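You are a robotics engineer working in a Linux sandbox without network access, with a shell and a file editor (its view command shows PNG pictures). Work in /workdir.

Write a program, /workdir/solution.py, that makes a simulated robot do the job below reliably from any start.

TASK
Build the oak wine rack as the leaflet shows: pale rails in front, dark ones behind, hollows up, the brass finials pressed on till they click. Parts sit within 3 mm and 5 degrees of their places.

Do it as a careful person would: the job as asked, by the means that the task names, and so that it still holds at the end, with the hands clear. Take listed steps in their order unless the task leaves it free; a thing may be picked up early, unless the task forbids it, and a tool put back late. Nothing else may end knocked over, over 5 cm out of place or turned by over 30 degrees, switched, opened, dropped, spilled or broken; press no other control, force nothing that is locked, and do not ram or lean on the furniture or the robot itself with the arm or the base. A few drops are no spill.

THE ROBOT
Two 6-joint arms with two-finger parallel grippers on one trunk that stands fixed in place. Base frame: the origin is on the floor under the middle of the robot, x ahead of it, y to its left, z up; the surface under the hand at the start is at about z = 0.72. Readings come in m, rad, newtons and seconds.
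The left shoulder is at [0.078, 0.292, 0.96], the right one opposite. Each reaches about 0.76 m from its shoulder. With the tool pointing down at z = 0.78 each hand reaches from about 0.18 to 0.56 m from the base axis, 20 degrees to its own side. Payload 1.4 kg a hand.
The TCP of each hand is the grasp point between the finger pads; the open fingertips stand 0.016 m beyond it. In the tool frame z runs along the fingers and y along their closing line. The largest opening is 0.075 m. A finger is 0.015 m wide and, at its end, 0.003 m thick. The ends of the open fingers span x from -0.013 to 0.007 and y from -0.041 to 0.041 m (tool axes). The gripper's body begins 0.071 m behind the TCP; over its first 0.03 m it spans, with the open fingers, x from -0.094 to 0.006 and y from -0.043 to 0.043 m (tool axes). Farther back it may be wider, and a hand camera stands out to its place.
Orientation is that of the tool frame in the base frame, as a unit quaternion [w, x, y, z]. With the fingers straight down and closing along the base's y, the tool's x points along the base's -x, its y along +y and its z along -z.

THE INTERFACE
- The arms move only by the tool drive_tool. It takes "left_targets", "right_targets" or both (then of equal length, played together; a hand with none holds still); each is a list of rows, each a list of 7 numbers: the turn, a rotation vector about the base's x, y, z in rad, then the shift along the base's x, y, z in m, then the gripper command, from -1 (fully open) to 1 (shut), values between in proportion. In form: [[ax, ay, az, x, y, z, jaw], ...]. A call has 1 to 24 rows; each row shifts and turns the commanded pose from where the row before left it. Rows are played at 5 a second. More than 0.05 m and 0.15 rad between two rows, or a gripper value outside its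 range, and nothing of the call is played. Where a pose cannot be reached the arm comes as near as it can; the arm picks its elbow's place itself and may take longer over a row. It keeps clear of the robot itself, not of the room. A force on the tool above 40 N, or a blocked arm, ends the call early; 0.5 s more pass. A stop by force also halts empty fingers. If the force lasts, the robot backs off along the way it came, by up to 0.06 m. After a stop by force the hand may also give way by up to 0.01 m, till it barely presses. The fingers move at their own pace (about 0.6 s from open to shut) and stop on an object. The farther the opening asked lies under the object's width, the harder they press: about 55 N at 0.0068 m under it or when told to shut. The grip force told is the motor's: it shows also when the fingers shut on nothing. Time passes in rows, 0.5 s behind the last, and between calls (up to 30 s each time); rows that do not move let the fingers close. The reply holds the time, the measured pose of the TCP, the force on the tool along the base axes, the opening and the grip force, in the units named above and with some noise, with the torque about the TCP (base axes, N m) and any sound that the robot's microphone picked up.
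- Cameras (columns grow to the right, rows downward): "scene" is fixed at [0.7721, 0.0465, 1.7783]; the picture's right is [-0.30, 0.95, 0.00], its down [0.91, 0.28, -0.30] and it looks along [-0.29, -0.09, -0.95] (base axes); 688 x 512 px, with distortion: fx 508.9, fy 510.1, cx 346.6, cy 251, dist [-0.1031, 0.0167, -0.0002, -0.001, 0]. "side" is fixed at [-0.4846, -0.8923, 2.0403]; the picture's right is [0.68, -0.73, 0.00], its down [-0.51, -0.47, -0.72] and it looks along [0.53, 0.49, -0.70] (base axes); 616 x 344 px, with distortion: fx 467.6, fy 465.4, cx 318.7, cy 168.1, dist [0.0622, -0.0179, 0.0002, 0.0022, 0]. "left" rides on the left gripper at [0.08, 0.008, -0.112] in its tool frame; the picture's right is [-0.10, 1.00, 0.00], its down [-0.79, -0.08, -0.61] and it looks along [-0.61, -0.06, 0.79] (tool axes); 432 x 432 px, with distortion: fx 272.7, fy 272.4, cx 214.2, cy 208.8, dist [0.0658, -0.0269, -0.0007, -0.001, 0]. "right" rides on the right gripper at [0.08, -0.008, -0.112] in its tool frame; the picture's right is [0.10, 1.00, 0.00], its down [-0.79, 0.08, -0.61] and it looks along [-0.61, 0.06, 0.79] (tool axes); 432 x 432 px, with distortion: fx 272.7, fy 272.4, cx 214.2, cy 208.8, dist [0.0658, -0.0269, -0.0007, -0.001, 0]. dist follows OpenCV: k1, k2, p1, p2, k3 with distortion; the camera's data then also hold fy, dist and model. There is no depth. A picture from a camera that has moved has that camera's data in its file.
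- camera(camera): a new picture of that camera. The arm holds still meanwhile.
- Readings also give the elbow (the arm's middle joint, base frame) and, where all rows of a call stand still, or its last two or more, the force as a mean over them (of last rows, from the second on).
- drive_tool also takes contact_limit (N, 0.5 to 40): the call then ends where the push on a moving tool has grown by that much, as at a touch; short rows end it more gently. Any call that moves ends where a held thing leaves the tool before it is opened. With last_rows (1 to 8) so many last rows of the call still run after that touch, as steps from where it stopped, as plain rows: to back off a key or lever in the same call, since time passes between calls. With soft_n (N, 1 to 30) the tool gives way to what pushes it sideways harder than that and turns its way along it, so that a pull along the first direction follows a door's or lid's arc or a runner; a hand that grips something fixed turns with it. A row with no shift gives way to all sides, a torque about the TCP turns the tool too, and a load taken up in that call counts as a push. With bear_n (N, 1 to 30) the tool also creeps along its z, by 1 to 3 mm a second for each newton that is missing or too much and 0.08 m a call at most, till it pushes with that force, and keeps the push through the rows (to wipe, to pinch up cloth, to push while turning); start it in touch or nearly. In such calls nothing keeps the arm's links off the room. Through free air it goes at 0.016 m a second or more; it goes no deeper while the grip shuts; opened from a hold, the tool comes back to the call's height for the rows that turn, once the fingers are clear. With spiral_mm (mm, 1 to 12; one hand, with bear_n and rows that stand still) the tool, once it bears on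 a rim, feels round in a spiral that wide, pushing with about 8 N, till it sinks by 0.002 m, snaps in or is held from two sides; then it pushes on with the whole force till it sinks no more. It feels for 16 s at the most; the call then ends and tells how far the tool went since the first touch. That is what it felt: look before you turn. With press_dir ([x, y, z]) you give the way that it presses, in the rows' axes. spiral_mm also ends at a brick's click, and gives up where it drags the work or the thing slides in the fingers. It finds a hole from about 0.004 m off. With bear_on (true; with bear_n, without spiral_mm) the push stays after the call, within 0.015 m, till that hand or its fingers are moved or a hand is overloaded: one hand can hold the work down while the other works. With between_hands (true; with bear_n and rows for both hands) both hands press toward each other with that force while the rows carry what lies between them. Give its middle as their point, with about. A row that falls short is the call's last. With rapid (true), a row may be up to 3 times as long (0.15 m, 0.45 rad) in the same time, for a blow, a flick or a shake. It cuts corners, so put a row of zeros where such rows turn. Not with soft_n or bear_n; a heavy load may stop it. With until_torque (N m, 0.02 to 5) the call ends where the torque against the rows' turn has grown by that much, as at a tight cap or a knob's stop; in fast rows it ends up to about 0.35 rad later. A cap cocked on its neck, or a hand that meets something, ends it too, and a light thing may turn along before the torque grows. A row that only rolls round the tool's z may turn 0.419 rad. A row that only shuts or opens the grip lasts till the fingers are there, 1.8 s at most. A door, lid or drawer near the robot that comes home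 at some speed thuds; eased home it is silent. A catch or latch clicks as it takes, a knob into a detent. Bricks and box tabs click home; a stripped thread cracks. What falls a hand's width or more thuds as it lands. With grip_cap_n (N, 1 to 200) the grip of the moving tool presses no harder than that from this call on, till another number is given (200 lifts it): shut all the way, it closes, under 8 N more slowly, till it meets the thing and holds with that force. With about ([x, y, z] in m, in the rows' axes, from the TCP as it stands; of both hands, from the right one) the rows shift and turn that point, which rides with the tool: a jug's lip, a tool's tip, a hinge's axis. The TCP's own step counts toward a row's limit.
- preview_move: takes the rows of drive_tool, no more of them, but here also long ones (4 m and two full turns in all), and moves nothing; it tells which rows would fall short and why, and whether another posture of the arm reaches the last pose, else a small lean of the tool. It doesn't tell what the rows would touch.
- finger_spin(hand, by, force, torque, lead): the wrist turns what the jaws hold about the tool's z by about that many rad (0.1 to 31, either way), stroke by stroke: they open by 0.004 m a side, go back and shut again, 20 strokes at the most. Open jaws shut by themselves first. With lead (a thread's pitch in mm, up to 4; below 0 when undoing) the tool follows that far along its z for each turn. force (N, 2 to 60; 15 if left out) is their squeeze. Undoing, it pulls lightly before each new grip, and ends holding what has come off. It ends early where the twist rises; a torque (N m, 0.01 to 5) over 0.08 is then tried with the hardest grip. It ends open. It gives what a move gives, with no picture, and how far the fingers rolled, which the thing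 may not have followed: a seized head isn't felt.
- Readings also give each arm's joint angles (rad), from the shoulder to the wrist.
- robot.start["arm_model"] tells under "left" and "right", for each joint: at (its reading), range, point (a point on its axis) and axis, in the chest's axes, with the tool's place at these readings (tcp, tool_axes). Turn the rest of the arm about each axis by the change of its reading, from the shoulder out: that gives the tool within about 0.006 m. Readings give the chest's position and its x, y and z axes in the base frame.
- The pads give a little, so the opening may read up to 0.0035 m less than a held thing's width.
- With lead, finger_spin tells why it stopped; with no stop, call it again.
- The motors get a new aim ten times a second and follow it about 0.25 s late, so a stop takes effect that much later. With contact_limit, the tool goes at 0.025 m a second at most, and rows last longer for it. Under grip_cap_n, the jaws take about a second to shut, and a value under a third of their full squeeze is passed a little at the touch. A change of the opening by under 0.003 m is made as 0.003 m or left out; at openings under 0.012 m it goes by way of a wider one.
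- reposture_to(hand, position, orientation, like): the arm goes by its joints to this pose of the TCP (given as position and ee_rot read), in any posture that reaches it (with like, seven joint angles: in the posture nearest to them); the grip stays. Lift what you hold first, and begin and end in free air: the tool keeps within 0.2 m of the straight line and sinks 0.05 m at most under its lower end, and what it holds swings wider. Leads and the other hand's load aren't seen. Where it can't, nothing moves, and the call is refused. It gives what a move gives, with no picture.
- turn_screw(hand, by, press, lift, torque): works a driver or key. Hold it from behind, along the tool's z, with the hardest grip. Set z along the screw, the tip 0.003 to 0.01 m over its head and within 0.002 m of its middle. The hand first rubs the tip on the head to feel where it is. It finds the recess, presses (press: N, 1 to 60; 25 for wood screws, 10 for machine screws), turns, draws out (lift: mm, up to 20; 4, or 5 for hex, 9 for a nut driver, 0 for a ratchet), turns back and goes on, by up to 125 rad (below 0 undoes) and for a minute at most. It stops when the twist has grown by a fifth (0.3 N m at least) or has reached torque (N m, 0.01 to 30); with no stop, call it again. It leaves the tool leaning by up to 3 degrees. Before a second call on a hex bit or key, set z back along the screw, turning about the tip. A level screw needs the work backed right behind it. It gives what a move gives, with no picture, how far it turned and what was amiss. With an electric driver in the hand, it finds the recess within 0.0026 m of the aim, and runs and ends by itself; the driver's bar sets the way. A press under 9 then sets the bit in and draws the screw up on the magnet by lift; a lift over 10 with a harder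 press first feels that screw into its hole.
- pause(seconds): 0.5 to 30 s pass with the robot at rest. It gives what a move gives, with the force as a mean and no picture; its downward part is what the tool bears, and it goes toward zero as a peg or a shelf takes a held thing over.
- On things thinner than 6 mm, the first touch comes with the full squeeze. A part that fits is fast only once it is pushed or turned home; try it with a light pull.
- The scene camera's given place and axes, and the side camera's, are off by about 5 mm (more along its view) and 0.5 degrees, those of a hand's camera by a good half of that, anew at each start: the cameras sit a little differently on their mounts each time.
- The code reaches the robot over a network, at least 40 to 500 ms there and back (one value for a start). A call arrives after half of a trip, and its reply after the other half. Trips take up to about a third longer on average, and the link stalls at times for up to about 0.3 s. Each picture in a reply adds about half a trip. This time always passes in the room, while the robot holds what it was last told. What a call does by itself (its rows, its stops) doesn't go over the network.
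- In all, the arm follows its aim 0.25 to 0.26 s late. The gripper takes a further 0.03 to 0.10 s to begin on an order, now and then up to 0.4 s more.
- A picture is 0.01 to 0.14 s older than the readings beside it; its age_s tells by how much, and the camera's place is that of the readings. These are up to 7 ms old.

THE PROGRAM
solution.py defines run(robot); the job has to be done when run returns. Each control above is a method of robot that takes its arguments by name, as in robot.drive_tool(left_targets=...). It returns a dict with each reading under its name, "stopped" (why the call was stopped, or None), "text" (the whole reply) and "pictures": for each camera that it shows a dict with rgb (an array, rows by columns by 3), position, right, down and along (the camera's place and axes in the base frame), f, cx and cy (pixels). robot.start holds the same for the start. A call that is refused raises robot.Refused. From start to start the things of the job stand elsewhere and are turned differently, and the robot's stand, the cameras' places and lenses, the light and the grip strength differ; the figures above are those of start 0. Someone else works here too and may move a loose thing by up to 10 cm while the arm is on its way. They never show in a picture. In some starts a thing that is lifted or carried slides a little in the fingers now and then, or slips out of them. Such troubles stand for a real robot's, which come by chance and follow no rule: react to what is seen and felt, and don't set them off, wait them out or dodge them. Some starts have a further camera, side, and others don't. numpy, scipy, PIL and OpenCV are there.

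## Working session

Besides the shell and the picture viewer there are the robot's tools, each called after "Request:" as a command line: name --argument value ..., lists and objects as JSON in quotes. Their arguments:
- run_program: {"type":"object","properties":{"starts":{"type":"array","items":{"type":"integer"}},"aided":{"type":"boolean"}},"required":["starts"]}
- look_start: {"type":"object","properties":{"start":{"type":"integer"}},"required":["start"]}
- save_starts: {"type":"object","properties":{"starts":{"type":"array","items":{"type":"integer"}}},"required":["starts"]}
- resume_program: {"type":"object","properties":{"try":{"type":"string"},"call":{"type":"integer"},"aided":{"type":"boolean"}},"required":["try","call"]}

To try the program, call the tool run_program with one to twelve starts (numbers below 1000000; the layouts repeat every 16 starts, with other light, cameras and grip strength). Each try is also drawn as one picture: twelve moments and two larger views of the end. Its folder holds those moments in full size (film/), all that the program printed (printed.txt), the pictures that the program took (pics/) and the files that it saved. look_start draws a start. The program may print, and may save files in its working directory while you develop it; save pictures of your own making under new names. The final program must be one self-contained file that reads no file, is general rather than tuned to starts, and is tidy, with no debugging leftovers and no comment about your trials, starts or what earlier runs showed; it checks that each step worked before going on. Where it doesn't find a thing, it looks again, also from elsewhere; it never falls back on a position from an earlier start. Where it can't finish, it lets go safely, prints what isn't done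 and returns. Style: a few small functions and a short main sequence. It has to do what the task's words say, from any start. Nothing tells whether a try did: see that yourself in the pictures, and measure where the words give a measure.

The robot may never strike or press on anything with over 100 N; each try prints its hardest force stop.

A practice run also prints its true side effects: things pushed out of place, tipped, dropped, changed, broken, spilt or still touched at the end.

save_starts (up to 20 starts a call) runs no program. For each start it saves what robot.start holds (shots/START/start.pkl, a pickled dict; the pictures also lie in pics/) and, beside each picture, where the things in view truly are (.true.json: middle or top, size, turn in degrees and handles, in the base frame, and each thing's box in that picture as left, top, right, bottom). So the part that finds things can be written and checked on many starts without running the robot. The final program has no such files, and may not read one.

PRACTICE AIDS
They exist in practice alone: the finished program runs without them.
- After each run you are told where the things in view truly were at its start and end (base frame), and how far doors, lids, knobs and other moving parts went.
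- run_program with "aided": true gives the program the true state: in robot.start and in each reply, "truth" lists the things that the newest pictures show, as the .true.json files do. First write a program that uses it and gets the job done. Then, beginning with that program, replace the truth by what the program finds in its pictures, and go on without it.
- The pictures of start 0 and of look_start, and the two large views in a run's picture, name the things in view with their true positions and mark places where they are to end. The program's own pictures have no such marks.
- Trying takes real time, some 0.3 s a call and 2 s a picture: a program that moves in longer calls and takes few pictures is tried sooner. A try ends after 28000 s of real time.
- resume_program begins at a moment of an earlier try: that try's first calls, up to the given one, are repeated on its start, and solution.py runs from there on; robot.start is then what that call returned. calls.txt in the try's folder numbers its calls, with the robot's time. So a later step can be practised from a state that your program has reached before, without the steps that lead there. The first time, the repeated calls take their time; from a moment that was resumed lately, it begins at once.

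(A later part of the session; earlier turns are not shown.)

```bash
cd /workdir; cat dev.py; cat full_dev.py; ls runs/ | tail -20; for d in runs/027_*; do echo == $d; cat $d/printed.txt | head -30; done
```

```text
import sys;sys.path.insert(0,'/workdir')
import lib
from lib import *
import os,re
LOG=None
def log(*a,**k):
    global LOG
    if LOG is None: LOG=open('log.txt','w')
    print(*a,file=LOG,flush=True,**k)
NPIC=[0]
def dump(E,tag=''):
    NPIC[0]+=1;os.makedirs('o',exist_ok=True)
    cv2.imwrite('o/%03d_%s.jpg'%(NPIC[0],tag),tile([draw(e,1.5 if e.view.rgb.shape[1]<500 else 1.27) for e in E],len(E)),[cv2.IMWRITE_JPEG_QUALITY,88])
def tool_at(p,pitch=0,yaw=0): return pose(p,turn(Z*yaw*DEG)@turn(-Y*pitch*DEG)@DOWN)

class Spy:
    def __init__(s,r): s.n=0;s.r=r;s.start=r.start;s.Refused=r.Refused;s.truth=r.start.get('truth')
    def __getattr__(s,n):
        def f(**k):
            try: o=getattr(s.r,n)(**k);s.n+=1
            except s.Refused as e: log('   REFUSED',n,e);raise
            if o.get('truth'): s.truth=o['truth']
            for kk in o:
                if 'out of reach' in kk: log('   SHORT',kk,o[kk],'call',s.n)
            if o.get('stopped'): log('   STOP',n,o['stopped'],'call',s.n)
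            if o.get('heard'): log('   HEARD',n,o['heard'],'call',s.n,'F',o.get('left_contact_force'),o.get('right_contact_force'))
            for l in o.get('text','').split('\n'):
                if n!='camera' and not re.match(r'(clock|left|right|chest|truth|stop|heard)',l) and l.strip(): log('   TEXT',l[:300])
            return o
        return f
START=[int((re.findall(r'start(\d+)',os.getcwd()) or [0])[0])]
def true_off(rig,part):
    t=getattr(rig.robot,'truth',None)
    if not t or part.kind=='finial': return ''
    c=apply(inv(rig.base.pose)@part.pose,part.shape.bounds.mean(0))+origin(START[0]);x=min(t,key=lambda x:np.linalg.norm(x['centre']-c));d=(c-x['centre'])*1e3
    return 'est-true %s tilt %s'%(d,x.get('tilt')) if np.linalg.norm(d)<30 else ''
_study=Rig.study
def study(self,views,watched=()):
    names=[next((a.side for a in self.arms if a.camera is v.camera),'scene') for v in views]
    before=[w.pose for w in watched];ab=[a.pose for a in self.arms];t0=time.time()
    if SNAP[0]: snap(self,'s/%03d.pkl'%(NPIC[0]+1),views=views,watched=watched,truth=getattr(self.robot,'truth',None))
    E=_study(self,views,watched);dump(E,'_'.join(names))
    log(' look#%d'%NPIC[0],names,[None if support([e]) is None else float(round(support([e]),2)) for e in E],*['%s d%s'%(a.side[0],gap(a.pose,b)*1e3) for a,b in zip(self.arms,ab) if a.side in names],
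        *['| %s %s d%s %s'%(w.kind,None if support(E,w) is None else round(support(E,w),2),gap(w.pose,b)*1e3,true_off(self,w)) for w,b in zip(watched,before)])
    return E
SNAP=[True]
Rig.study=study
_step=Rig.step
STEPS=[]
def step(self,arm,change,**k):
    q,l=arm.q.copy(),arm.aim-arm.q;_step(self,arm,change,**k);log('   step want',change*1e3,'got',(arm.q-q)*1e3,'lead',(arm.aim-arm.q)*1e3,'F',self.reply[arm.side+'_contact_force'])
Rig.step=step
_settle=Rig.settle
def settle(self,arm,errors,tol):
    e=errors()[0];r=_settle(self,arm,errors,tol);log('  settle',e*1e3,'->',errors()[0]*1e3);return r
Rig.settle=settle
_slide=Rig.slide
def slide(self,arm,goal,*a,**k):
    d=gap(goal,arm.pose);_slide(self,arm,goal,*a,**k);log('  slide',d[:3]*1e3,'left',gap(goal,arm.pose)*1e3,'F',self.reply[arm.side+'_contact_force'],'w %.1f'%(arm.opening*1e3))
Rig.slide=slide
_travel=Rig.travel
def travel(self,arm,goal,*a,**k):
    t0=time.process_time();_travel(self,arm,goal,*a,**k);log('  travel',arm.side,'left',(goal-arm.q)*1e3,'cpu %.1f'%(time.process_time()-t0),'clock',self.reply['clock'])
Rig.travel=travel
def desc(h):
    T=h.grip.tool;return '%s p%s z%s y%s c%.2f s%d'%(h.arm.side[0],(T[:3,3]*1e3).round().astype(int),T[:3,2].round(1),T[:3,1].round(1),h.cost,h.short*1e3)

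def snap(rig,path,**extra):
    os.makedirs(os.path.dirname(path) or '.',exist_ok=True)
    keep,rig.records=rig.records,[]
    names={id(v):k for k,v in {**SHAPES,'BASE':BASE,'STAND':STAND,'robot':rig.robot,'reply':rig.reply}.items()}
    for v in extra.get('views',()): names[id(v.features)]='features'
    class P(pickle.Pickler):
        def persistent_id(s,o): return names.get(id(o))
    with open(path,'wb') as f: P(f).dump(dict(rig=rig,call=getattr(rig.robot,'n',0),**extra))
    rig.records=keep
def unsnap(path,robot=None):
    class U(pickle.Unpickler):
        def persistent_load(s,k): return {**SHAPES,'BASE':BASE,'STAND':STAND,'robot':robot,'reply':robot and robot.start,'features':None}[k]
    d=U(open(path,'rb')).load()
    d['rig'].unchecked=list(d['rig'].unchecked);d['rig'].records=[]
    for v in d.get('views',()): v.features=v.rgb.astype(np.float32)@TO_FEATURES.T
    return d

_drive=Rig.drive
DRIVES=[]
def drive(self,arm,aims,*a,**k):
    q,aim=arm.q.copy(),arm.aim.copy()
    try: _drive(self,arm,aims,*a,**k)
    finally:
        with open('drives.pkl','ab') as f: pickle.dump(dict(side=arm.side,q0=q,aim0=aim,aims=np.array(aims),q=arm.q.copy(),aim=arm.aim.copy(),who=sys._getframe(2).f_code.co_name+'/'+sys._getframe(3).f_code.co_name+'/'+sys._getframe(4).f_code.co_name,held=arm.held and arm.held.kind,F=self.reply[arm.side+'_contact_force'],T=self.reply[arm.side+'_ft_torque'],n=self.robot.n),f)
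Rig.drive=drive

def wrap(name,before=None,after=None):
    f=getattr(lib,name)
    def g(*a,**k):
        if before: before(*a,**k)
        r=f(*a,**k)
        if after: after(r,*a,**k)
        return r
    setattr(lib,name,g);globals()[name]=g
def rel(rig,T): return '%s tilt%.0f yaw%.0f'%((apply(inv(rig.base.pose),T[:3,3])*1e3).round().astype(int),np.arccos(np.clip(T[2,2],-1,1))/DEG,np.arctan2(T[1,0],T[0,0])/DEG)
_ex=lib.examine
FOUND=[]
def ex(rig,kind,T):
    r=_ex(rig,kind,T);FOUND.extend((f,i) for i,f in enumerate(r));return r
lib.examine=ex
_fp=lib.find_parts
def fp(rig,views,kind):
    old=[p for p in rig.parts if p not in rig.unchecked];FOUND.clear();t0=time.process_time();QUIET[0]=1;_fp(rig,views,kind);QUIET[0]=0
    F=sorted(FOUND,key=lambda x:-x[0].score)
    def ag(p):
        f,i=min(F,key=lambda x:np.linalg.norm(gap(x[0].pose,p.guess)));return '%.2f%s'%(f.agreement,'L'*i) if np.linalg.norm(gap(f.pose,p.guess))<1e-6 else '-'
    new=[p for p in rig.parts if p.kind==kind and p not in old and F and ag(p)!='-']
    if new: log('  found',kind,*[ag(p)+'?'*(p in rig.unchecked)+' '+rel(rig,p.pose) for p in new],*(['(L %.2f %s)'%(f.agreement,rel(rig,f.pose)) for f,i in F if i][:1] if len(new)==1 and 'L' not in ag(new[0]) else []),sep=' | ')
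    elif F and F[0][0].agreement>0.3 and any(p.kind==kind for p in rig.lost): log('  none',kind,*['%.2f%s %s'%(f.agreement,'L'*i,rel(rig,f.pose)) for f,i in F[:2]],sep=' | ')
lib.find_parts=fp
QUIET=[0]
_lose=Rig.lose
def lose(self,part): QUIET[0] or log('  LOSE',part.kind,rel(self,part.pose));_lose(self,part)
Rig.lose=lose
def at_seat(rig,seat):
    i=rig.seats.index(seat);log('== seat',i,seat.kind,seat.pegs,'call',rig.robot.n,'clock',rig.reply['clock'],time.strftime('%H:%M:%S'));snap(rig,'call%d.pkl'%rig.robot.n)
wrap('work_on',at_seat)
wrap('pick',lambda rig,part,hold:log('- pick',rel(rig,part.pose),desc(hold)))
wrap('place',lambda rig,seat,hold:(log('- place',desc(hold),'call',rig.robot.n),snap(rig,'call%d.pkl'%rig.robot.n)))
wrap('hand_over',lambda rig,giver,m:(log('- hand_over',desc(m.take),rel(rig,giver.links(m.q)[6,0]@giver.held.local),'call',rig.robot.n),snap(rig,'call%d.pkl'%rig.robot.n)))
wrap('put_down',lambda rig,arm,*a:log('- put_down'))
wrap('recover',lambda rig,seat,t:(log('- RECOVER',sys.exc_info()[1],'call',rig.robot.n),snap(rig,'call%d.pkl'%rig.robot.n)))
wrap('survey',lambda rig,spot,arm=None:log('- survey',arm and arm.side,np.round(spot,2)))
wrap('press',lambda rig,part,*a:log('- press',part.kind,a,'call',rig.robot.n),lambda r,rig,*a:log('  pressed',rig.snapped))
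wrap('drive_home',lambda rig,seat:log('  heights',(seat.depth-sunk(rig,seat.part,seat))*1e3,'astray %.1f'%(astray(rig,seat.part,seat)*1e3)))
wrap('leave',lambda rig:(log('- leave call',rig.robot.n,'clock',rig.reply['clock'],time.strftime('%H:%M:%S')),snap(rig,'call%d.pkl'%rig.robot.n)))
def guarded(robot):
    try: lib.run(Spy(robot))
    except (Exception,SystemExit):
        import traceback;log(traceback.format_exc());print('CRASH')
LIMIT=[7]
def _count(rig,seat,t):
    LIMIT[0]-=1
    if LIMIT[0]<0: raise SystemExit
wrap('recover',None,lambda r,*a:_count(*a))

DROP=dict(p=0,first=0,rng=np.random.default_rng(START[0]+1000),row=None,seat=0)
_follow=Rig.follow
def follow(self,arm,path,speed,opening=None):
    DROP['row']=None;seat=next((i for i,s in enumerate(self.seats) if not s.done),0)
    if arm.held and speed>0.09 and seat>=DROP['first'] and DROP['rng'].uniform()<DROP['p']*(0.3 if DROP['seat']==seat+1 else 1):
        rows=paced([arm.q,*path],speed);DROP.update(row=int(DROP['rng'].uniform(0,0.85)*len(rows)),width=arm.grip.width,seat=seat+1)
        log('- DROP',arm.held.kind,'row',DROP['row'],'of',len(rows),rel(self,arm.links(rows[DROP['row']])[6,0]@arm.held.local))
    try: _follow(self,arm,path,speed,opening)
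    finally: DROP['row']=None
Rig.follow=follow
def dropping(s,**k):
    f=s.__getattr__('drive_tool');key=next(x for x in k if x.endswith('targets'));r=DROP['row']
    if r is None: return f(**k)
    if r>=len(k[key]): DROP['row']-=len(k[key]);return f(**k)
    rows=[list(x) for x in k[key][:r+3]]
    for x in rows[r:]: x[6]=1-(DROP['width']+0.02)/0.0375
    f(**{key:rows});f(**{key:[[0]*6+[rows[-1][6]]]*3});o=dict(f(**{key:[[0]*6+[1.0]]*4}));o['stopped']='let fall';DROP['row']=None
    return o
Spy.drive_tool=dropping
def odd(rig):
    O=origin(START[0]);N=np.array([T[:3,3]+(Z*0.021 if k=='post' else 0) for k,T in nominal(O)]+[apply(s.part.pose,s.part.shape.bounds.mean(0))-rig.base.pose[:3,3]+O for s in rig.seats if s.part])
    for t in getattr(rig.robot,'truth',None) or ():
        if np.linalg.norm(N-t['centre'],axis=1).min()>0.008: log('  ODD',t['name'],((t['centre']-O)*1e3).round(),{k:v for k,v in t.items() if k in('tilt','turn','yaw')})
wrap('search',None,lambda r,rig:(odd(rig),log('  lost',[p.kind for p in rig.lost])))
import sys;sys.path.insert(0,'/workdir')
from dev import *
def run(robot): guarded(robot)
025_start4
025_start47
025_start55
025_start62
026_start300
026_start301
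026_start302
026_start303
026_start304
026_start305
026_start306
026_start307
026_start308
026_start309
027_start301
027_start302
027_start303
027_start305
027_start306
027_start307
== runs/027_start301
dark rail, tier 1: the dark rail is not seen where it should be
dark rail, tier 1: the part has slipped out of the fingers
dark rail, tier 2: the dark rail is not seen where it should be
finial, tier 3: the finial does not click
finial, tier 3: the finial does not click
finial, tier 3: the finial does not click
finial, tier 3: the finial does not click
finial, tier 3: the finial does not click
CRASH
== runs/027_start302
dark rail, tier 2: the part has slipped out of the fingers
dark rail, tier 2: the part has slipped out of the fingers
dark rail, tier 2: the dark rail is not seen where it should be
dark rail, tier 2: the dark rail is not seen where it should be
dark rail, tier 2: the dark rail does not go over its pegs
dark rail, tier 2: the dark rail does not go over its pegs
dark rail, tier 2: the dark rail does not go over its pegs
dark rail, tier 2: there is no room to put the dark rail down
CRASH
== runs/027_start303
pale rail, tier 1: the pale rail has been moved
pale rail, tier 1: the pale rail has not gone over its pegs
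finial, tier 3: the part has slipped out of the fingers
The rack is built.
== runs/027_start305
tie, tier 3: the left arm is held back
finial, tier 3: left hand out of reach, approached as far as the arm can
The rack is built.
== runs/027_start306
post, tier 1: the part has slipped out of the fingers
dark rail, tier 3: the part has slipped out of the fingers
The rack is built.
== runs/027_start307
The rack is built.
```

```bash
cd /workdir; cat src/c_vision.py src/d_belief.py
```

```text
# ---------------------------------------------------------------- pictures

TO_FEATURES = np.array([[0.2, 0.3, 0.1], [1.1, -1.1, 0.0], [0.0, 0.8, -0.8]], np.float32)
LIGHT = np.array([0.1, 0.0, 0.4])
SEEMING = np.array([0.2, 0.2, 0.4])
FINGER_RIM = np.array([[6.1, 0, 13.9], [6.1, 2.4, 13.9], [6.1, 7.2, -12.5], [6.1, 25.1, -56.1]]) * MM


class View:
    """One picture with its lens and the pose of its camera."""

    def __init__(self, picture, camera=None):
        self.rgb, self.camera = np.asarray(picture["rgb"]), camera
        self.focal = np.array([picture["f"], picture.get("fy", picture["f"])])
        self.centre = np.array([picture["cx"], picture["cy"]])
        self.dist = np.array(picture.get("dist", np.zeros(5)), float)
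        axes = np.array([picture["right"], picture["down"], picture["along"]], float).T
        self.pose = pose(picture["position"], Rotation.from_matrix(axes).as_matrix())
        self.features = self.rgb.astype(np.float32) @ TO_FEATURES.T
        self.free = np.ones(self.rgb.shape[:2], np.uint8)

    def project(self, points):
        """Pixels of points in the base frame; far off the picture for those out of sight."""
        p = apply(inv(self.pose), points)
        x, y = (p[:, :2] / np.maximum(p[:, 2:], 1e-4)).T
        k1, k2, p1, p2, k3 = self.dist
        r2 = np.minimum(x * x + y * y, 1.5)
        k = 1 + r2 * (k1 + r2 * (k2 + r2 * k3))
        bent = np.c_[x * k + 2 * p1 * x * y + p2 * (r2 + 2 * x * x), y * k + p1 * (r2 + 2 * y * y) + 2 * p2 * x * y]
        return np.where(p[:, 2:] > 0.01, np.clip(bent, -9, 9), 9) * self.focal + self.centre

    def rays(self, pixels):
        if not len(pixels):
            return np.zeros((0, 3))
        flat = cv2.undistortPoints(((pixels - self.centre) / self.focal)[:, None], np.eye(3), self.dist)[:, 0]
        return unit(np.c_[flat, np.ones(len(flat))]) @ self.pose[:3, :3].T

    def sample(self, image, pixels):
        pixels = pixels.astype(np.float32)
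        return cv2.remap(image, pixels[..., 0], pixels[..., 1], cv2.INTER_LINEAR, borderMode=cv2.BORDER_REPLICATE)

    def shows(self, pixels, border=4):
        size = np.array(self.free.shape[::-1])
        inside = ((pixels > border) & (pixels < size - 1 - border)).all(1)
        u, v = np.clip(pixels, 0, size - 1).round().astype(int).T
        return inside & (self.free[v, u] > 0)

    def blot(self, image, things, colour=None):
        """Zero what the things, or their solids of one colour, may cover, with some pixels to spare."""
        for thing in things:
            T = thing.pose
            eye = apply(inv(T), self.pose[:3, 3])
            for solid in (solid for solid in thing.shape.solids if colour in (None, solid.colour)):
                is_ball = solid.radius and not solid.axis.any()
                points = apply(T, solid.outline(eye)[0][::12] if is_ball else solid.hull_points())
                points = points[apply(inv(self.pose), points)[:, 2] > 0.011]
                if len(points) > 2:
                    hull = cv2.convexHull(self.project(points).round().astype(np.int32))
                    cv2.fillConvexPoly(image, hull, 0)
                    cv2.polylines(image, [hull], True, 0, 7)
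        return image

    def expect(self, things, pixels):
        """Index of the thing, normal and colour that the model puts at each pixel."""
        _, index, normal, colour = cast(things, self.pose[:3, 3], self.rays(pixels))
        colour[index < 0], normal[index < 0] = PALETTE["table"], Z
        return index, normal, colour


def contrasts(colour, normal, backdrop, to_eye):
    """The steps of colour to expect between the two sides of edges: as they are, with glaring tops, and in the dark."""
    lit, off_mat = colour * (0.62 + normal @ LIGHT)[..., None], (colour != PALETTE["grey"]).any(-1)
    shading = (colour[0] == colour[1]).all(1, keepdims=True)
    glossy = (normal[..., 2] > 0.7) & (to_eye[:, 2] < 0.7) & off_mat
    shiny = np.where(glossy[..., None], 0.4 * lit + 140, lit)
    dim = np.where((backdrop & off_mat.all(0))[..., None], PALETTE["black"], lit)
    plain = unit(np.where(shading, colour[0], lit[1] - lit[0]) @ TO_FEATURES.T) * np.where(shading, 0.7, 1)
    glaring = np.where(glossy.any(0)[:, None], unit((shiny[1] - shiny[0]) @ TO_FEATURES.T), plain)
    shaded = np.where(shading, -plain, unit((dim[1] - dim[0]) @ TO_FEATURES.T))
    return np.stack([plain, glaring, shaded], 2)


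class Edges:
    """Points on the model's edges that a view should show, and where it does show them."""

    def __init__(self, view, things, spacing=3.0, others=()):
        self.view, self.things, eye, scene = view, things, view.pose[:3, 3], [*things, *others]
        rows = [t.shape.edges_from(apply(inv(t.pose), eye)) for t in things]
        owner = np.concatenate([np.full(len(r), i) for i, r in enumerate(rows)])
        points = np.vstack([apply(t.pose, r[:, :3]) for t, r in zip(things, rows)])
        steps = np.vstack([r[:, 3:6] @ t.pose[:3, :3].T for t, r in zip(things, rows)])
        rows = np.vstack(rows)
        pixels = view.project(points)
        along = view.project(points + steps) - pixels
        stride = 2 ** np.clip(np.round(np.log2(spacing / (np.linalg.norm(along, axis=1) + 1e-6))), 0, 9)
        keep = np.flatnonzero(view.shows(pixels) & (rows[:, 6] % stride == 0))
        sight = points[keep] - eye
        keep = keep[cast(scene, eye, unit(sight))[0] > np.linalg.norm(sight, axis=1) - 0.002]
        across = unit(along[keep]) @ [[0, 1], [-1, 0]]
        sides = view.expect(scene, np.vstack([pixels[keep] + s * across for s in (-1.5, 1.5)]))
        index, normal, colour = (np.stack(np.split(a, 2)) for a in sides)
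        own, shading = (index == owner[keep]) * 1.0, (colour[0] == colour[1]).all(1)
        real = own.any(0) & ~(shading & ((normal[0] * normal[1]).sum(1) > 0.75))
        self.contrasts = contrasts(colour, normal, index < 0, unit(eye - points[keep]))[real]
        self.local, self.owner, self.across = rows[keep[real], :3], owner[keep[real]], across[real]
        self.shading, self.outward = shading[real], (own[0] - own[1])[real]
        self.found = self.weight = self.reach = None

    def points(self):
        poses = np.array([thing.pose for thing in self.things])[self.owner]
        return np.einsum("nij,nj->ni", poses[:, :3, :3], self.local) + poses[:, :3, 3]

    def owned_by(self, thing):
        return np.array([thing in (None, other) for other in self.things])[self.owner]

    def rise(self, steps):
        """How much of each step of colour is of an expected kind."""
        return (steps @ self.contrasts).max(2)

    def search(self, reach):
        """Find across each edge, within its reach in pixels, the step of colour that the model expects."""
        start = self.view.project(self.points())
        self.found, self.weight, self.reach = start, np.zeros(len(start)), reach * np.ones(len(start))
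        if not len(start):
            return
        offsets = np.arange(-int(self.reach.max()) - 2, int(self.reach.max()) + 2.1, 0.5)
        pixels = start[:, None] + offsets[:, None] * self.across[:, None]
        along = (self.across @ [[0, 1], [-1, 0]])[:, None]
        profile = sum(self.view.sample(self.view.features, pixels + s * along) for s in (-1, 0, 1)) / 3
        slope, offsets = profile[:, 4:] - profile[:, :-4], offsets[2:-2]
        rise = self.rise(slope)
        agree = np.clip(rise / (np.linalg.norm(slope, axis=2) + 1), 0, 1)
        peak = (rise[:, 1:-1] >= rise[:, :-2]) & (rise[:, 1:-1] > rise[:, 2:])
        far = np.abs(offsets) / self.reach[:, None]
        score = np.where(peak, (rise * agree ** 2 * np.exp(-0.5 * far ** 2) * (far < 1.2))[:, 1:-1], 0)
        rows, k = np.arange(len(start)), score.argmax(1) + 1
        before, best, after = (rise[rows, k + s] for s in (-1, 0, 1))
        shift = offsets[k] + 0.25 * (after - before) / np.maximum(2 * best - before - after, 1e-3)
        good = (score.max(1) > 2.5) & (agree[rows, k] > 0.45)
        self.found = start + np.where(good, shift, 0)[:, None] * self.across
        self.weight = np.where(good & self.view.shows(self.found, 2), np.clip(best / 20, 0, 1), 0)

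    def misfit(self):
        """Pixels by which each edge was found off the model."""
        return ((self.found - self.view.project(self.points())) * self.across).sum(1)

    def hits(self):
        return (self.weight > 0) & (np.abs(self.misfit()) < 1.2)

    def slopes(self, direction):
        """Pixels by which each point moves in its direction as each number in the belief changes."""
        points, view = self.points(), self.view
        p = apply(inv(view.pose), points)
        a = direction * view.focal / p[:, 2:]
        slope = np.c_[a, -(a * p[:, :2]).sum(1) / p[:, 2]] @ view.pose[:3, :3].T
        relative = np.array([thing.motion() for thing in self.things]) - view.camera.motion()
        return np.einsum("ni,nij->nj", np.c_[slope, np.cross(points, slope)], relative[self.owner])

    def evidence(self, J, left):
        """The normal equations of what is left of the misfit; each thing may seem a bit shifted or swollen."""
        w = self.weight / (self.reach ** 2 / 4 + 2 * left ** 2)
        A = np.c_[J, left]
        total = (A.T * w) @ A
        for own in self.owner == np.unique(self.owner)[:, None]:
            N = np.c_[self.across, self.outward][own]
            B = (N.T * w[own]) @ A[own]
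            total -= B.T @ np.linalg.solve((N.T * w[own]) @ N + np.diag(SEEMING ** -2), B)
        return total

    def votes(self, steps, blur):
        """How much contrast the edges would lie on after each of these steps of the belief."""
        if not len(self.owner):
            return np.zeros(len(steps))
        shifts = np.stack([self.slopes(axis) @ steps.T for axis in np.eye(2)], -1)
        pixels, side = self.view.project(self.points())[:, None] + shifts, 1.2 * blur * self.across[:, None]
        image = cv2.GaussianBlur(self.view.features, (0, 0), blur)
        step = self.view.sample(image, pixels + side) - self.view.sample(image, pixels - side)
        rise = self.rise(step)
        return np.clip(rise * np.abs(rise) / (np.linalg.norm(step, axis=2) + 1) / 20, -0.5, 1).sum(0)


class FingerEdges(Edges):
    """The outer edges of the dark fingers in their own camera's view."""

    def __init__(self, view, arm):
        corners = FINGER_RIM + Y * arm.opening / 2
        shares = [np.linspace(0.4, 0.6, 3), np.linspace(0.08, 0.92, 14), np.linspace(0.08, 0.85, 22)]
        rows = np.array([[*(a + (b - a) * share), *unit(b - a) * MM]
                         for a, b, some in zip(corners, corners[1:], shares) for share in some])
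        rows = np.vstack([rows, rows * [1, -1, 1, -1, 1, -1]])
        self.view, self.things, self.local, self.owner = view, [arm], rows[:, :3], np.zeros(len(rows), int)
        along = view.project(apply(arm.pose, rows[:, :3] + rows[:, 3:])) - view.project(self.points())
        self.across, self.contrasts = unit(along) @ [[0, -1], [1, 0]], np.tile([[1.0], [0.1], [0.1]], (len(rows), 1, 1))
        self.shading, self.outward = np.zeros(len(rows), bool), np.zeros(len(rows))
# ---------------------------------------------------------------- estimation

AGREED = 0.5


class Belief:
    """One Gaussian over everything that the pictures correct, six numbers to a slot."""

    def __init__(self, slots):
        self.mean, self.cov, self.used = np.zeros(6 * slots), np.zeros((6 * slots, 6 * slots)), 0

    def slot(self, cov):
        self.used += 6
        slot = slice(self.used - 6, self.used)
        self.fade(slot, 0, cov)
        return slot

    def fade(self, slot, keep, cov):
        """Keep only a share of what a slot has learnt, and add uncertainty."""
        self.mean[slot] *= keep
        self.cov[slot] *= keep
        self.cov[:, slot] *= keep
        self.cov[slot, slot] += cov

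    def fix(self, slot):
        """Take a slot as exact from now on, and all else relative to it."""
        self.cov = self.cov - self.cov[:, slot] @ np.linalg.pinv(self.cov[slot, slot], 1e-9) @ self.cov[slot]


class Frame:
    """A thing or camera with an uncertain pose, at rest or riding on a carrier."""

    def __init__(self, belief, guess, cov, carrier=None, kind=None, shape=None):
        self.belief, self.kind, self.shape, self.slot = belief, kind, shape, belief.slot(cov)
        self.guess, self.carrier = guess, carrier

    def reset(self, guess, cov, carrier=None):
        self.belief.fade(self.slot, 0, cov)
        self.guess, self.carrier = guess, carrier

    def loosen(self, cov):
        self.belief.fade(self.slot, 1, cov)

    @property
    def local(self):
        return nudge(self.guess, self.belief.mean[self.slot])

    @property
    def pose(self):
        return self.carrier.pose @ self.local if self.carrier else self.local

    def motion(self):
        """The frame's twist about the origin for a change of each number in the belief."""
        twists = self.carrier.motion() if self.carrier else np.zeros((6, len(self.belief.mean)))
        R = self.carrier.pose[:3, :3] if self.carrier else np.eye(3)
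        twists[:, self.slot] = np.block([[R, np.cross(self.pose[:3, 3], R.T).T], [0 * R, R]])
        return twists


def fit(belief, views, trace, reaches, start=0.0):
    """Correct the belief, beginning start away from it, till the model's edges lie on those in the views."""
    prior, cov = belief.mean, belief.cov
    belief.mean = prior + start
    for reach in reaches:
        for view in views:
            view.pose = view.camera.pose
        edges = [trace(view, 5 if reach > 5 else 3) for view in views]
        slopes = [e.slopes(e.across) for e in edges]
        for e, J in zip(edges, slopes):
            e.search(np.minimum(reach, 2 + 3 * np.sqrt(np.abs(((J @ cov) * J).sum(1)))))
        misfits, begun = [e.misfit() for e in edges], belief.mean
        for _ in range(4):
            moved = belief.mean - begun
            total = sum(e.evidence(J, misfit - J @ moved) for e, J, misfit in zip(edges, slopes, misfits))
            H, pull = total[:-1, :-1], total[:-1, -1]
            posterior = np.linalg.solve(np.eye(len(H)) + cov @ H, cov)
            belief.mean = prior + posterior @ (pull + H @ (belief.mean - prior))
    belief.cov = (posterior + posterior.T) / 2
    for view in views:
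        view.pose = view.camera.pose
    return edges


def support(edges, thing=None, enough=20):
    """The share of a thing's edges between colours that was found in place, or None if few were in view."""
    hits = np.concatenate([e.hits()[e.owned_by(thing) & ~e.shading] for e in edges])
    return hits.mean() if len(hits) >= enough else None


def supports(edges, things=()):
    """The support of each view and each of these things, as far as it can be told."""
    shares = [support([e]) for e in edges] + [support(edges, thing) for thing in things]
    return [share for share in shares if share is not None]


def rough_step(belief, views, things, random):
    """A step of the belief, within its uncertainty, that brings the model near the edges in the views."""
    edges = [Edges(view, things, 10) for view in views]
    values, vectors = np.linalg.eigh(belief.cov)
    steps = np.zeros((1, len(values)))
    for size, blur in ((1, 5), (0.4, 3.5), (0.2, 2.5)):
        noise = (random.normal(size=(800, len(values))) * np.sqrt(np.abs(values))) @ vectors.T
        steps = np.vstack([steps, steps[np.arange(800) % len(steps)] + size * noise])
        steps = steps[np.argsort(-sum(e.votes(steps, blur) for e in edges))[:8]]
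    return steps[0]


def best_fit(belief, views, things, watched=(), doubts=(), tries=4):
    """Fit, and again with growing doubts about some slots while a view or a watched thing agrees badly."""
    mean, cov, results = belief.mean, belief.cov, []
    random = np.random.default_rng(0)
    for k in range(tries):
        belief.mean, belief.cov = mean.copy(), cov.copy()
        for slot, doubt in doubts:
            belief.fade(slot, 1, k ** 2 * doubt)
        for view in views:
            view.pose = view.camera.pose
        start = rough_step(belief, views, things, random) if k else 0.0
        edges = fit(belief, views, lambda view, spacing: Edges(view, things, spacing), (12, 7, 4, 2.5, 2), start)
        shares = supports(edges, watched)
        results.append((np.mean(shares or [0]) - 0.015 * k, belief.mean, belief.cov, edges))
        if min(shares, default=1) > 0.65:
            break
    _, belief.mean, belief.cov, edges = max(results, key=first)
    if min(supports(edges), default=0) < AGREED:
        belief.mean, belief.cov = mean, cov
    for view in views:
        view.pose = view.camera.pose
    return edges
```

```bash
cd /workdir; grep -n -B16 -A3 "RECOVER" runs/027_start305/log.txt | cut -c1-230
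```

```text
587-== seat 14 tie [0, 2] call 621 clock 1106.3 18:12:13
588- look#154 ['scene'] [0.83]
589-  travel right left [  2.74   5.05 -10.7   10.23  -0.79   0.95] cpu 0.0 clock 1113.3
590-- pick [-163  110   13] tilt0 yaw90 l p[ 0  0 -8] z[-0.7  0.   0.7] y[0. 1. 0.] c0.56 s0
591-  travel left left [ 4.73 -1.09 -8.02  8.84 -1.3   9.3 ] cpu 0.4 clock 1121.3
592- look#155 ['left'] [0.87] l d[ 0.11  0.25  0.24  1.8  -0.56  1.16] | tie 0.8 d[-0.21  0.26  0.01 -0.14  0.19  0.17] est-true [-0.34  0.2  -0.07] tilt 0
593-  slide [  2.78 -18.02 -18.18] left [ 0.29 -1.99  0.61  0.4  -6.63 -1.54] F [-0.4, 0.6, 0.9] w 44.5
594- look#156 ['left'] [0.83] l d[-0.3   0.02 -0.08 -0.35  1.93  0.05] | tie 0.75 d[-0.04  0.21  0.02 -0.02  0.49  0.84] est-true [-0.38  0.4  -0.05] tilt 0
595-  slide [  0.6  -14.54 -11.97] left [  2.85  -0.53   2.64   0.59 -13.53   0.74] F [-1.1, 0.7, 1.1] w 44.5
596-   step want [  6.45   0.     0.   -13.13 -11.75   0.  ] got [  5.6    1.53  -4.69 -11.85 -16.05  -0.05] lead [  6.11   9.38  -7.83 -16.2   -5.14  -3.16] F [-1.5, -0.3, 1.0]
597-   step want [5.91 0.   0.   6.04 0.   3.05] got [ 3.5   0.07 -0.43  8.88  0.62  4.51] lead [ 8.52  9.31 -7.4   4.97 -5.76  4.07] F [-0.8, -0.3, 0.6]
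598-   step want [3.82 0.   0.   0.   0.   1.92] got [ 3.14  1.22  0.18 -0.55 -0.5   0.87] lead [ 9.19  8.1  -7.58  5.52 -5.26  5.12] F [-0.7, -0.7, 1.6]
599-  settle [ 2.85 -0.53  2.64  0.04 -0.81  0.04] -> [ 0.12  0.33  1.46  0.77 -0.57  0.09]
600-  slide [ 0.  0. 40.] left [ 0.2  -0.93  0.43  0.42 -1.16 -1.74] F [-0.5, -0.7, -1.4] w 23.0
601- look#157 ['left'] [0.81] l d[ 0.12 -0.28  0.7  -0.64  0.06  0.57] | tie 0.72 d[ 0.29 -0.7   0.82 -2.45  4.77  3.77] est-true [-0.35 -0.19  0.41] tilt 0
602-- place l p[ 0  0 -6] z[-0.7  0.   0.7] y[-0.  1. -0.] c0.04 s0 call 636
603:- RECOVER the left arm is held back call 638
604-  travel left left [5.19 1.53 4.81 0.47 0.45 6.56] cpu 1.2 clock 1161.1
605- look#158 ['scene'] [0.85]
606-  ODD side tie [-223.  445.  279.] {'yaw': 42.0, 'tilt': 25}
--
641-  travel left left [-4.01 -3.74 -8.25  8.6   7.53 -0.38] cpu 0.0 clock 1240.6
642- look#168 ['right', 'left', 'scene'] [0.9, 0.88, 0.86] l d[ 0.14  0.19  0.82 -0.47 -2.53  0.62] r d[-0.13  1.27  0.46  2.3  -2.56  0.57] | tie 0.9 d[-0.42  1.33  0.58  5.8  -0.51  0.  ] est-true [-0.32  0.12  1.11] tilt 1
643-  slide [  0.6   -0.92 -12.57] left [ 0.91 -0.09  1.45 -1.75 -4.69  0.6 ] F [-0.4, -0.9, 0.3] w 23.0
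644- look#169 ['right', 'left'] [0.85, 0.88] l d[ 0.02  0.04 -0.02 -0.04 -0.08  0.05] r d[-0.08 -0.   -0.31 -0.06  0.48  0.18] | tie 0.88 d[-0.12 -0.01 -0.27  1.64  0.37  0.07] est-true [-0.55  0.21  1.13] tilt 1
645-   step want [ 0.   24.89  0.    0.    0.    0.  ] got [ 0.92 21.24  2.97 -0.87  0.67 -0.71] lead [-0.64 15.99 -1.36 -1.8  -3.6   2.59] F [-0.8, -0.6, 0.3]
646-   step want [0.   5.86 0.   0.   0.   0.  ] got [-2.77  4.55  1.29 -1.17  1.17  0.21] lead [ 2.14 17.29 -2.66 -0.63 -4.77  2.38] F [-1.0, -0.1, 0.4]
647-  slide [ 0.32 -0.22 -9.13] left [-0.69 -0.58 -1.92 -3.96 -2.04  1.2 ] F [2.2, 0.0, 1.0] w 23.0
648- look#170 ['right', 'left'] [0.65, 0.89] l d[-0.14 -0.16 -0.1  -0.01  0.28 -0.55] r d[-0.44 -0.1  -1.05 -1.31  2.62  1.29] | tie 0.76 d[-0.53 -0.13 -1.07 -0.65  2.4   1.06] est-true [-0.35 -0.39  0.54] tilt 1
649-  slide [-32.08  -0.18  31.56] left [-1.12 -0.93 -2.02  3.2   6.41 -2.95] F [1.2, 0.7, 0.4] w 44.0
650- look#171 ['right', 'left'] [0.87, 0.91] l d[-0.08 -0.14 -0.04  0.14 -0.05 -0.13] r d[ 0.34 -0.42  0.2   1.06 -1.09 -2.14] | tie 0.93 d[-0.1   0.27 -0.1  -0.52 -2.44 -1.04] est-true [-0.8  -0.58  0.47] tilt 0
651-  heights [ 0.1  -0.29] astray 0.5
652-== seat 16 finial [0] call 697 clock 1253.5 18:17:42
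653- look#172 ['scene'] [0.87]
654-  travel right left [ 0.7   4.89 -3.51  2.71 -0.42 -3.94] cpu 0.1 clock 1266.4
655-- pick [-183  245   15] tilt0 yaw4 l p[-8  0  5] z[ 0.8  0.  -0.6] y[0. 1. 0.] c0.45 s0
656-   SHORT left hand out of reach, approached as far as the arm can row 20 (row 20: the arm would meet the robot's body; short by 0.01 m and 0.017 rad) call 701
657:- RECOVER left hand out of reach, approached as far as the arm can call 702
658-  travel left left [ 1.53 13.9  -7.27  6.4  -2.77  6.67] cpu 0.6 clock 1289.0
659- look#173 ['scene'] [0.86]
660-  lost []
```

```bash
cd /workdir; grep -n -B22 -A3 "RECOVER the pale" runs/027_start303/log.txt | grep -v found | cut -c1-230
```

```text
71-   step want [ 0.    0.    0.    0.   -3.94  0.  ] got [-0.73  0.18  0.05 -0.05  0.2  -0.29] lead [  2.99  12.68  -0.97  -2.5  -16.92   1.95] F [-1.1, -0.7, -0.8]
72-   step want [ 0.   -4.72  0.    0.   -5.16  0.  ] got [ 1.28 -5.22  9.11 -9.28 -8.57  0.79] lead [  1.71 -15.07 -10.08   6.78 -13.51   1.16] F [1.5, 0.2, -1.3]
73-   step want [ 0.   -6.29  0.    0.    0.    0.  ] got [-0.35 -1.29 -7.03  7.42 -0.04  0.07] lead [  2.07 -20.07  -3.05  -0.64 -13.47   1.09] F [1.8, 0.0, -1.7]
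74-  settle [-0.17  2.33 -0.    0.53  2.32  0.13 -0.09 -0.06] -> [-0.47  0.07  0.66 -0.01  0.15  0.27  0.25  0.34]
75- look#17 ['right', 'left'] [0.79, 0.93] l d[-0.1   0.02  0.02  0.16  0.37 -0.08] r d[-0.58  0.22 -0.6  -2.65  1.67  0.42] | dark rail 0.94 d[-0.6   0.19 -0.83 -2.69  1.81  0.17] est-true [-0.16  0.33 -0.04] tilt 1
76-   step want [ 0.   -3.51  0.    0.    0.   -3.02] got [-0.2  -3.65  0.64  0.68  0.45 -4.22] lead [  2.29 -20.86  -2.    -0.98 -13.55  -4.12] F [0.6, 0.8, -1.7]
77-  settle [-0.52 -0.11  0.86  0.04 -0.    0.3   0.36  0.34] -> [-0.37 -0.1   0.44  0.02  0.01 -0.08  0.33  0.47]
78- look#18 ['right', 'left'] [0.77, 0.92] l d[-0.05  0.02  0.03  0.11  0.24 -0.  ] r d[ 0.02  0.08  0.02 -0.25 -0.67  0.94] | dark rail 0.92 d[-0.06 -0.02  0.04 -0.07 -1.3   1.07] est-true [0.4  0.46 0.78] tilt 1
79-   step want [ 0.  22.5  0.   0.   0.   0. ] got [ 1.    7.3   2.83 -0.69 -2.53  0.15] lead [-0.34 28.32 -2.85  0.45 -1.47 -1.27] F [-0.9, -0.2, 1.0]
80-   step want [0.  7.7 0.  0.  0.  0. ] got [-0.12 10.94  3.85 -6.6   0.77  2.58] lead [-0.22 25.08 -6.71  7.05 -2.24 -3.85] F [-0.5, -0.6, 0.1]
81-   step want [0.   4.09 0.   0.   0.   0.  ] got [-0.21  6.51 -1.78 -1.65  0.22 -0.51] lead [-0.01 22.66 -4.93  8.71 -2.46 -3.34] F [-1.3, 0.1, -0.5]
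82-  slide [  1.43   0.29 -23.64] left [ 0.34 -0.58 -2.17  8.45  2.06 -2.53] F [0.6, -0.1, 1.2] w 23.5
83- look#19 ['right', 'left'] [0.73, 0.86] l d[-0.03  0.07 -0.04 -0.24  0.03 -0.11] r d[ 0.38 -0.1   0.56  1.62 -0.77 -1.13] | dark rail 0.75 d[ 0.45  0.13  0.44  0.32 -0.17 -1.44] est-true [-0.29  0.79  0.45] tilt 0
84-  slide [  0.19 -27.41  35.69] left [  2.97   0.22   4.5    3.35 -11.83   4.86] F [-0.8, 0.1, -0.7] w 44.6
85- look#20 ['right', 'left'] [0.81, 0.91] l d[-0.06  0.02 -0.05 -0.15  0.11 -0.31] r d[ 0.02 -0.46 -0.12  0.43  0.55  0.07] | dark rail 0.94 d[-0.13  0.04  0.16 -0.43  0.88 -2.03] est-true [-0.13  0.04  0.16] tilt 0
86-  heights [0.11 0.2 ] astray 0.4
87-== seat 1 pale rail [2, 3] call 67 clock 152.4 17:41:47
88- look#21 ['scene'] [0.9]
89-  travel right left [-1.17  5.33  3.64 -5.74  0.16 -2.22] cpu 0.0 clock 159.9
90-- pick [-20 180  12] tilt0 yaw-180 l p[0 0 9] z[-0.1  0.  -1. ] y[-0. -1. -0.] c0.41 s0
91-  travel left left [-1.81 -5.68  4.37 -3.95  1.05 -3.04] cpu 0.0 clock 164.6
92- look#22 ['left'] [0.78] l d[-0.27 -0.25 -0.93  1.16 -0.97  0.68] | pale rail 0.43 d[-3.6  10.41 -0.   -0.44  0.08  1.2 ] 
93:- RECOVER the pale rail has been moved call 71
94-  travel left left [ 3.49  9.35 -3.    4.09 -3.48  4.05] cpu 1.3 clock 173.3
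95- look#23 ['scene'] [0.89]
96-  ODD pale neck rail [  9. 191.  12.] {'yaw': 0.0, 'tilt': 0}
--
116-  settle [ 0.85 -2.05  0.1   1.55 -2.51 -0.37 -0.3   0.03] -> [ 0.75 -0.24 -0.1   0.2  -0.21  0.27  0.24  0.21]
117- look#30 ['left', 'right'] [0.81, 0.82] l d[-0.12 -0.02 -0.05  0.36  0.36  0.01] r d[-0.01  0.08  0.16 -0.14 -0.21 -0.12] | pale rail 0.51 d[-0.12  0.05 -0.07  0.78 -2.29 -0.51] 
118-   step want [ 0.    0.    0.   -4.6   0.   -4.04] got [-0.73  3.3  -0.5  -6.47 -1.29 -5.04] lead [ -4.53  13.87   1.56 -11.11  -8.81  -6.4 ] F [-0.3, 1.0, 0.8]
119-   step want [ 0.    0.    0.    0.    3.9  -1.87] got [-0.59 -0.36  0.16  0.67 10.62 -0.07] lead [ -3.94  14.23   1.39 -11.79   1.38  -8.2 ] F [-0.4, 0.5, -0.5]
120-  settle [ 0.97 -0.29  0.02  0.34 -0.28  0.33  0.2   0.27] -> [-0.04  0.08  0.46 -0.13  0.09  0.66  0.12  0.35]
121- look#31 ['left', 'right'] [0.83, 0.85] l d[ 0.39  0.49 -0.07  2.4  -1.18  2.3 ] r d[-0.19  0.17  0.12 -0.22  0.06 -0.05] | pale rail 0.6 d[  0.61  -5.62   0.02   3.26 -15.13   2.29] est-true [ 0.04 25.9  -0.29] tilt 0
122-   step want [ 12.67  -5.91   0.    21.12 -14.29  10.01] got [ 11.36   0.45  -1.64  22.37 -14.54   9.75] lead [  5.93 -22.04   3.1    9.08  -8.98   4.48] F [0.3, -0.8, -1.2]
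123-   step want [ 9.03 -5.93  0.    0.   -6.18  3.59] got [11.81 -4.47 -0.07  2.94 -4.65  3.59] lead [  3.15 -23.49   3.17   6.14 -10.51   4.48] F [0.8, -0.9, -2.1]
124-   step want [ 0.   -3.13  0.    0.   -7.65  2.45] got [-0.58 -7.42  1.05 -0.78 -1.6  -0.15] lead [  3.73 -19.2    2.12   6.92 -16.57   7.08] F [1.2, -0.8, -2.2]
125-   step want [ 0.    0.    0.    0.   -5.58  2.02] got [  0.82   0.84  -0.95   0.82 -10.09   0.41] lead [  2.91 -20.04   3.07   6.1  -12.06   8.68] F [0.4, -1.3, -1.3]
126-  settle [-0.83  4.07  0.66 -0.44  3.98  0.63 -0.03  0.93] -> [ 0.76 -0.16 -0.88  0.53 -0.08 -0.24  0.41  0.16]
127- look#32 ['left', 'right'] [0.82, 0.85] l d[ 0.06 -0.16  0.64 -1.84  0.17 -0.9 ] r d[ 0.1   0.08  0.08 -0.44 -0.66  0.65] | pale rail 0.65 d[-0.02 -5.59  1.   -4.54  0.56 -2.16] est-true [ 0.39 20.55 -0.06] tilt 2
128-   step want [ 9.73  0.   11.18  0.    0.    6.96] got [ 8.26 -0.68  4.09 10.52 -2.41 12.49] lead [  4.23 -19.22  12.79  -5.19  -9.34   3.68] F [0.5, -0.2, -1.4]
129-   step want [0.   0.   0.   0.   6.55 0.  ] got [ 1.28 -1.31  7.44 -2.23  8.3  -0.06] lead [  2.95 -17.91   5.35  -2.96   3.52   3.74] F [1.0, -1.6, -0.6]
130-   step want [ 0.    0.    0.   -7.28  0.    0.  ] got [ 0.54  0.13  0.43 -6.73 -0.48  0.02] lead [  2.4  -18.03   4.93 -11.44   4.     3.72] F [0.9, -0.3, -1.1]
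131-  settle [ 1.26  3.57 -1.29  0.58  3.75 -0.38  0.58  0.1 ] -> [ 0.22 -0.39 -0.29 -0.12 -0.34  0.15  0.28  0.01]
132-   step want [ 0.   26.01  0.    0.    0.    0.  ] got [ 0.   13.43 -0.89 -2.26 -4.87  0.18] lead [ 0.72 27.24  2.37 -1.17  6.07  0.93] F [-1.7, 0.7, 2.0]
133-   step want [0.   8.66 0.   0.   0.   0.  ] got [ 1.01  7.47 -2.63 -8.83 -6.79  0.62] lead [-0.29 28.43  5.    7.66 12.86  0.31] F [-1.4, 0.8, 2.1]
134-   step want [0.   8.66 0.   0.   0.   0.  ] got [-0.18  1.17  0.61 -2.86 -0.88 -0.31] lead [-0.12 35.93  4.39 10.52 13.74  0.62] F [-1.9, 0.6, 2.5]
135-   step want [0.   8.66 0.   0.   0.   0.  ] got [-0.66  8.12 -1.66 -1.67 -1.77  0.07] lead [ 0.54 36.47  6.05 12.19 15.51  0.55] F [-1.9, 1.4, 2.9]
136-  slide [ -0.73   1.08 -35.49] left [ -7.55   8.11 -20.15  46.95  22.07  11.38] F [-1.5, 2.3, 7.2] w 23.5
137- look#33 ['left', 'right'] [0.88, 0.84] l d[ 0.15  0.21  0.26 -4.97  2.55  1.68] r d[ 0.04  0.14  0.12 -0.17  0.4  -0.01] | pale rail 0.65 d[   0.03  -15.6     4.77 -163.95    3.5    -1.51] est-true [ 0.34  4.94 -0.74] tilt 12
138:- RECOVER the pale rail has not gone over its pegs call 117
139-  slide [ 0.  0. 52.] left [ 0.58 -0.2   0.83 -4.25  1.68 -1.77] F [-0.9, 0.2, -2.1] w 23.5
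140-  travel left left [-2.31  9.88  5.09 -4.17  1.33 -0.29] cpu 2.6 clock 267.5
141-  travel right left [-4.38 -6.99 -5.16  5.87  6.92 -8.94] cpu 0.8 clock 272.0
```

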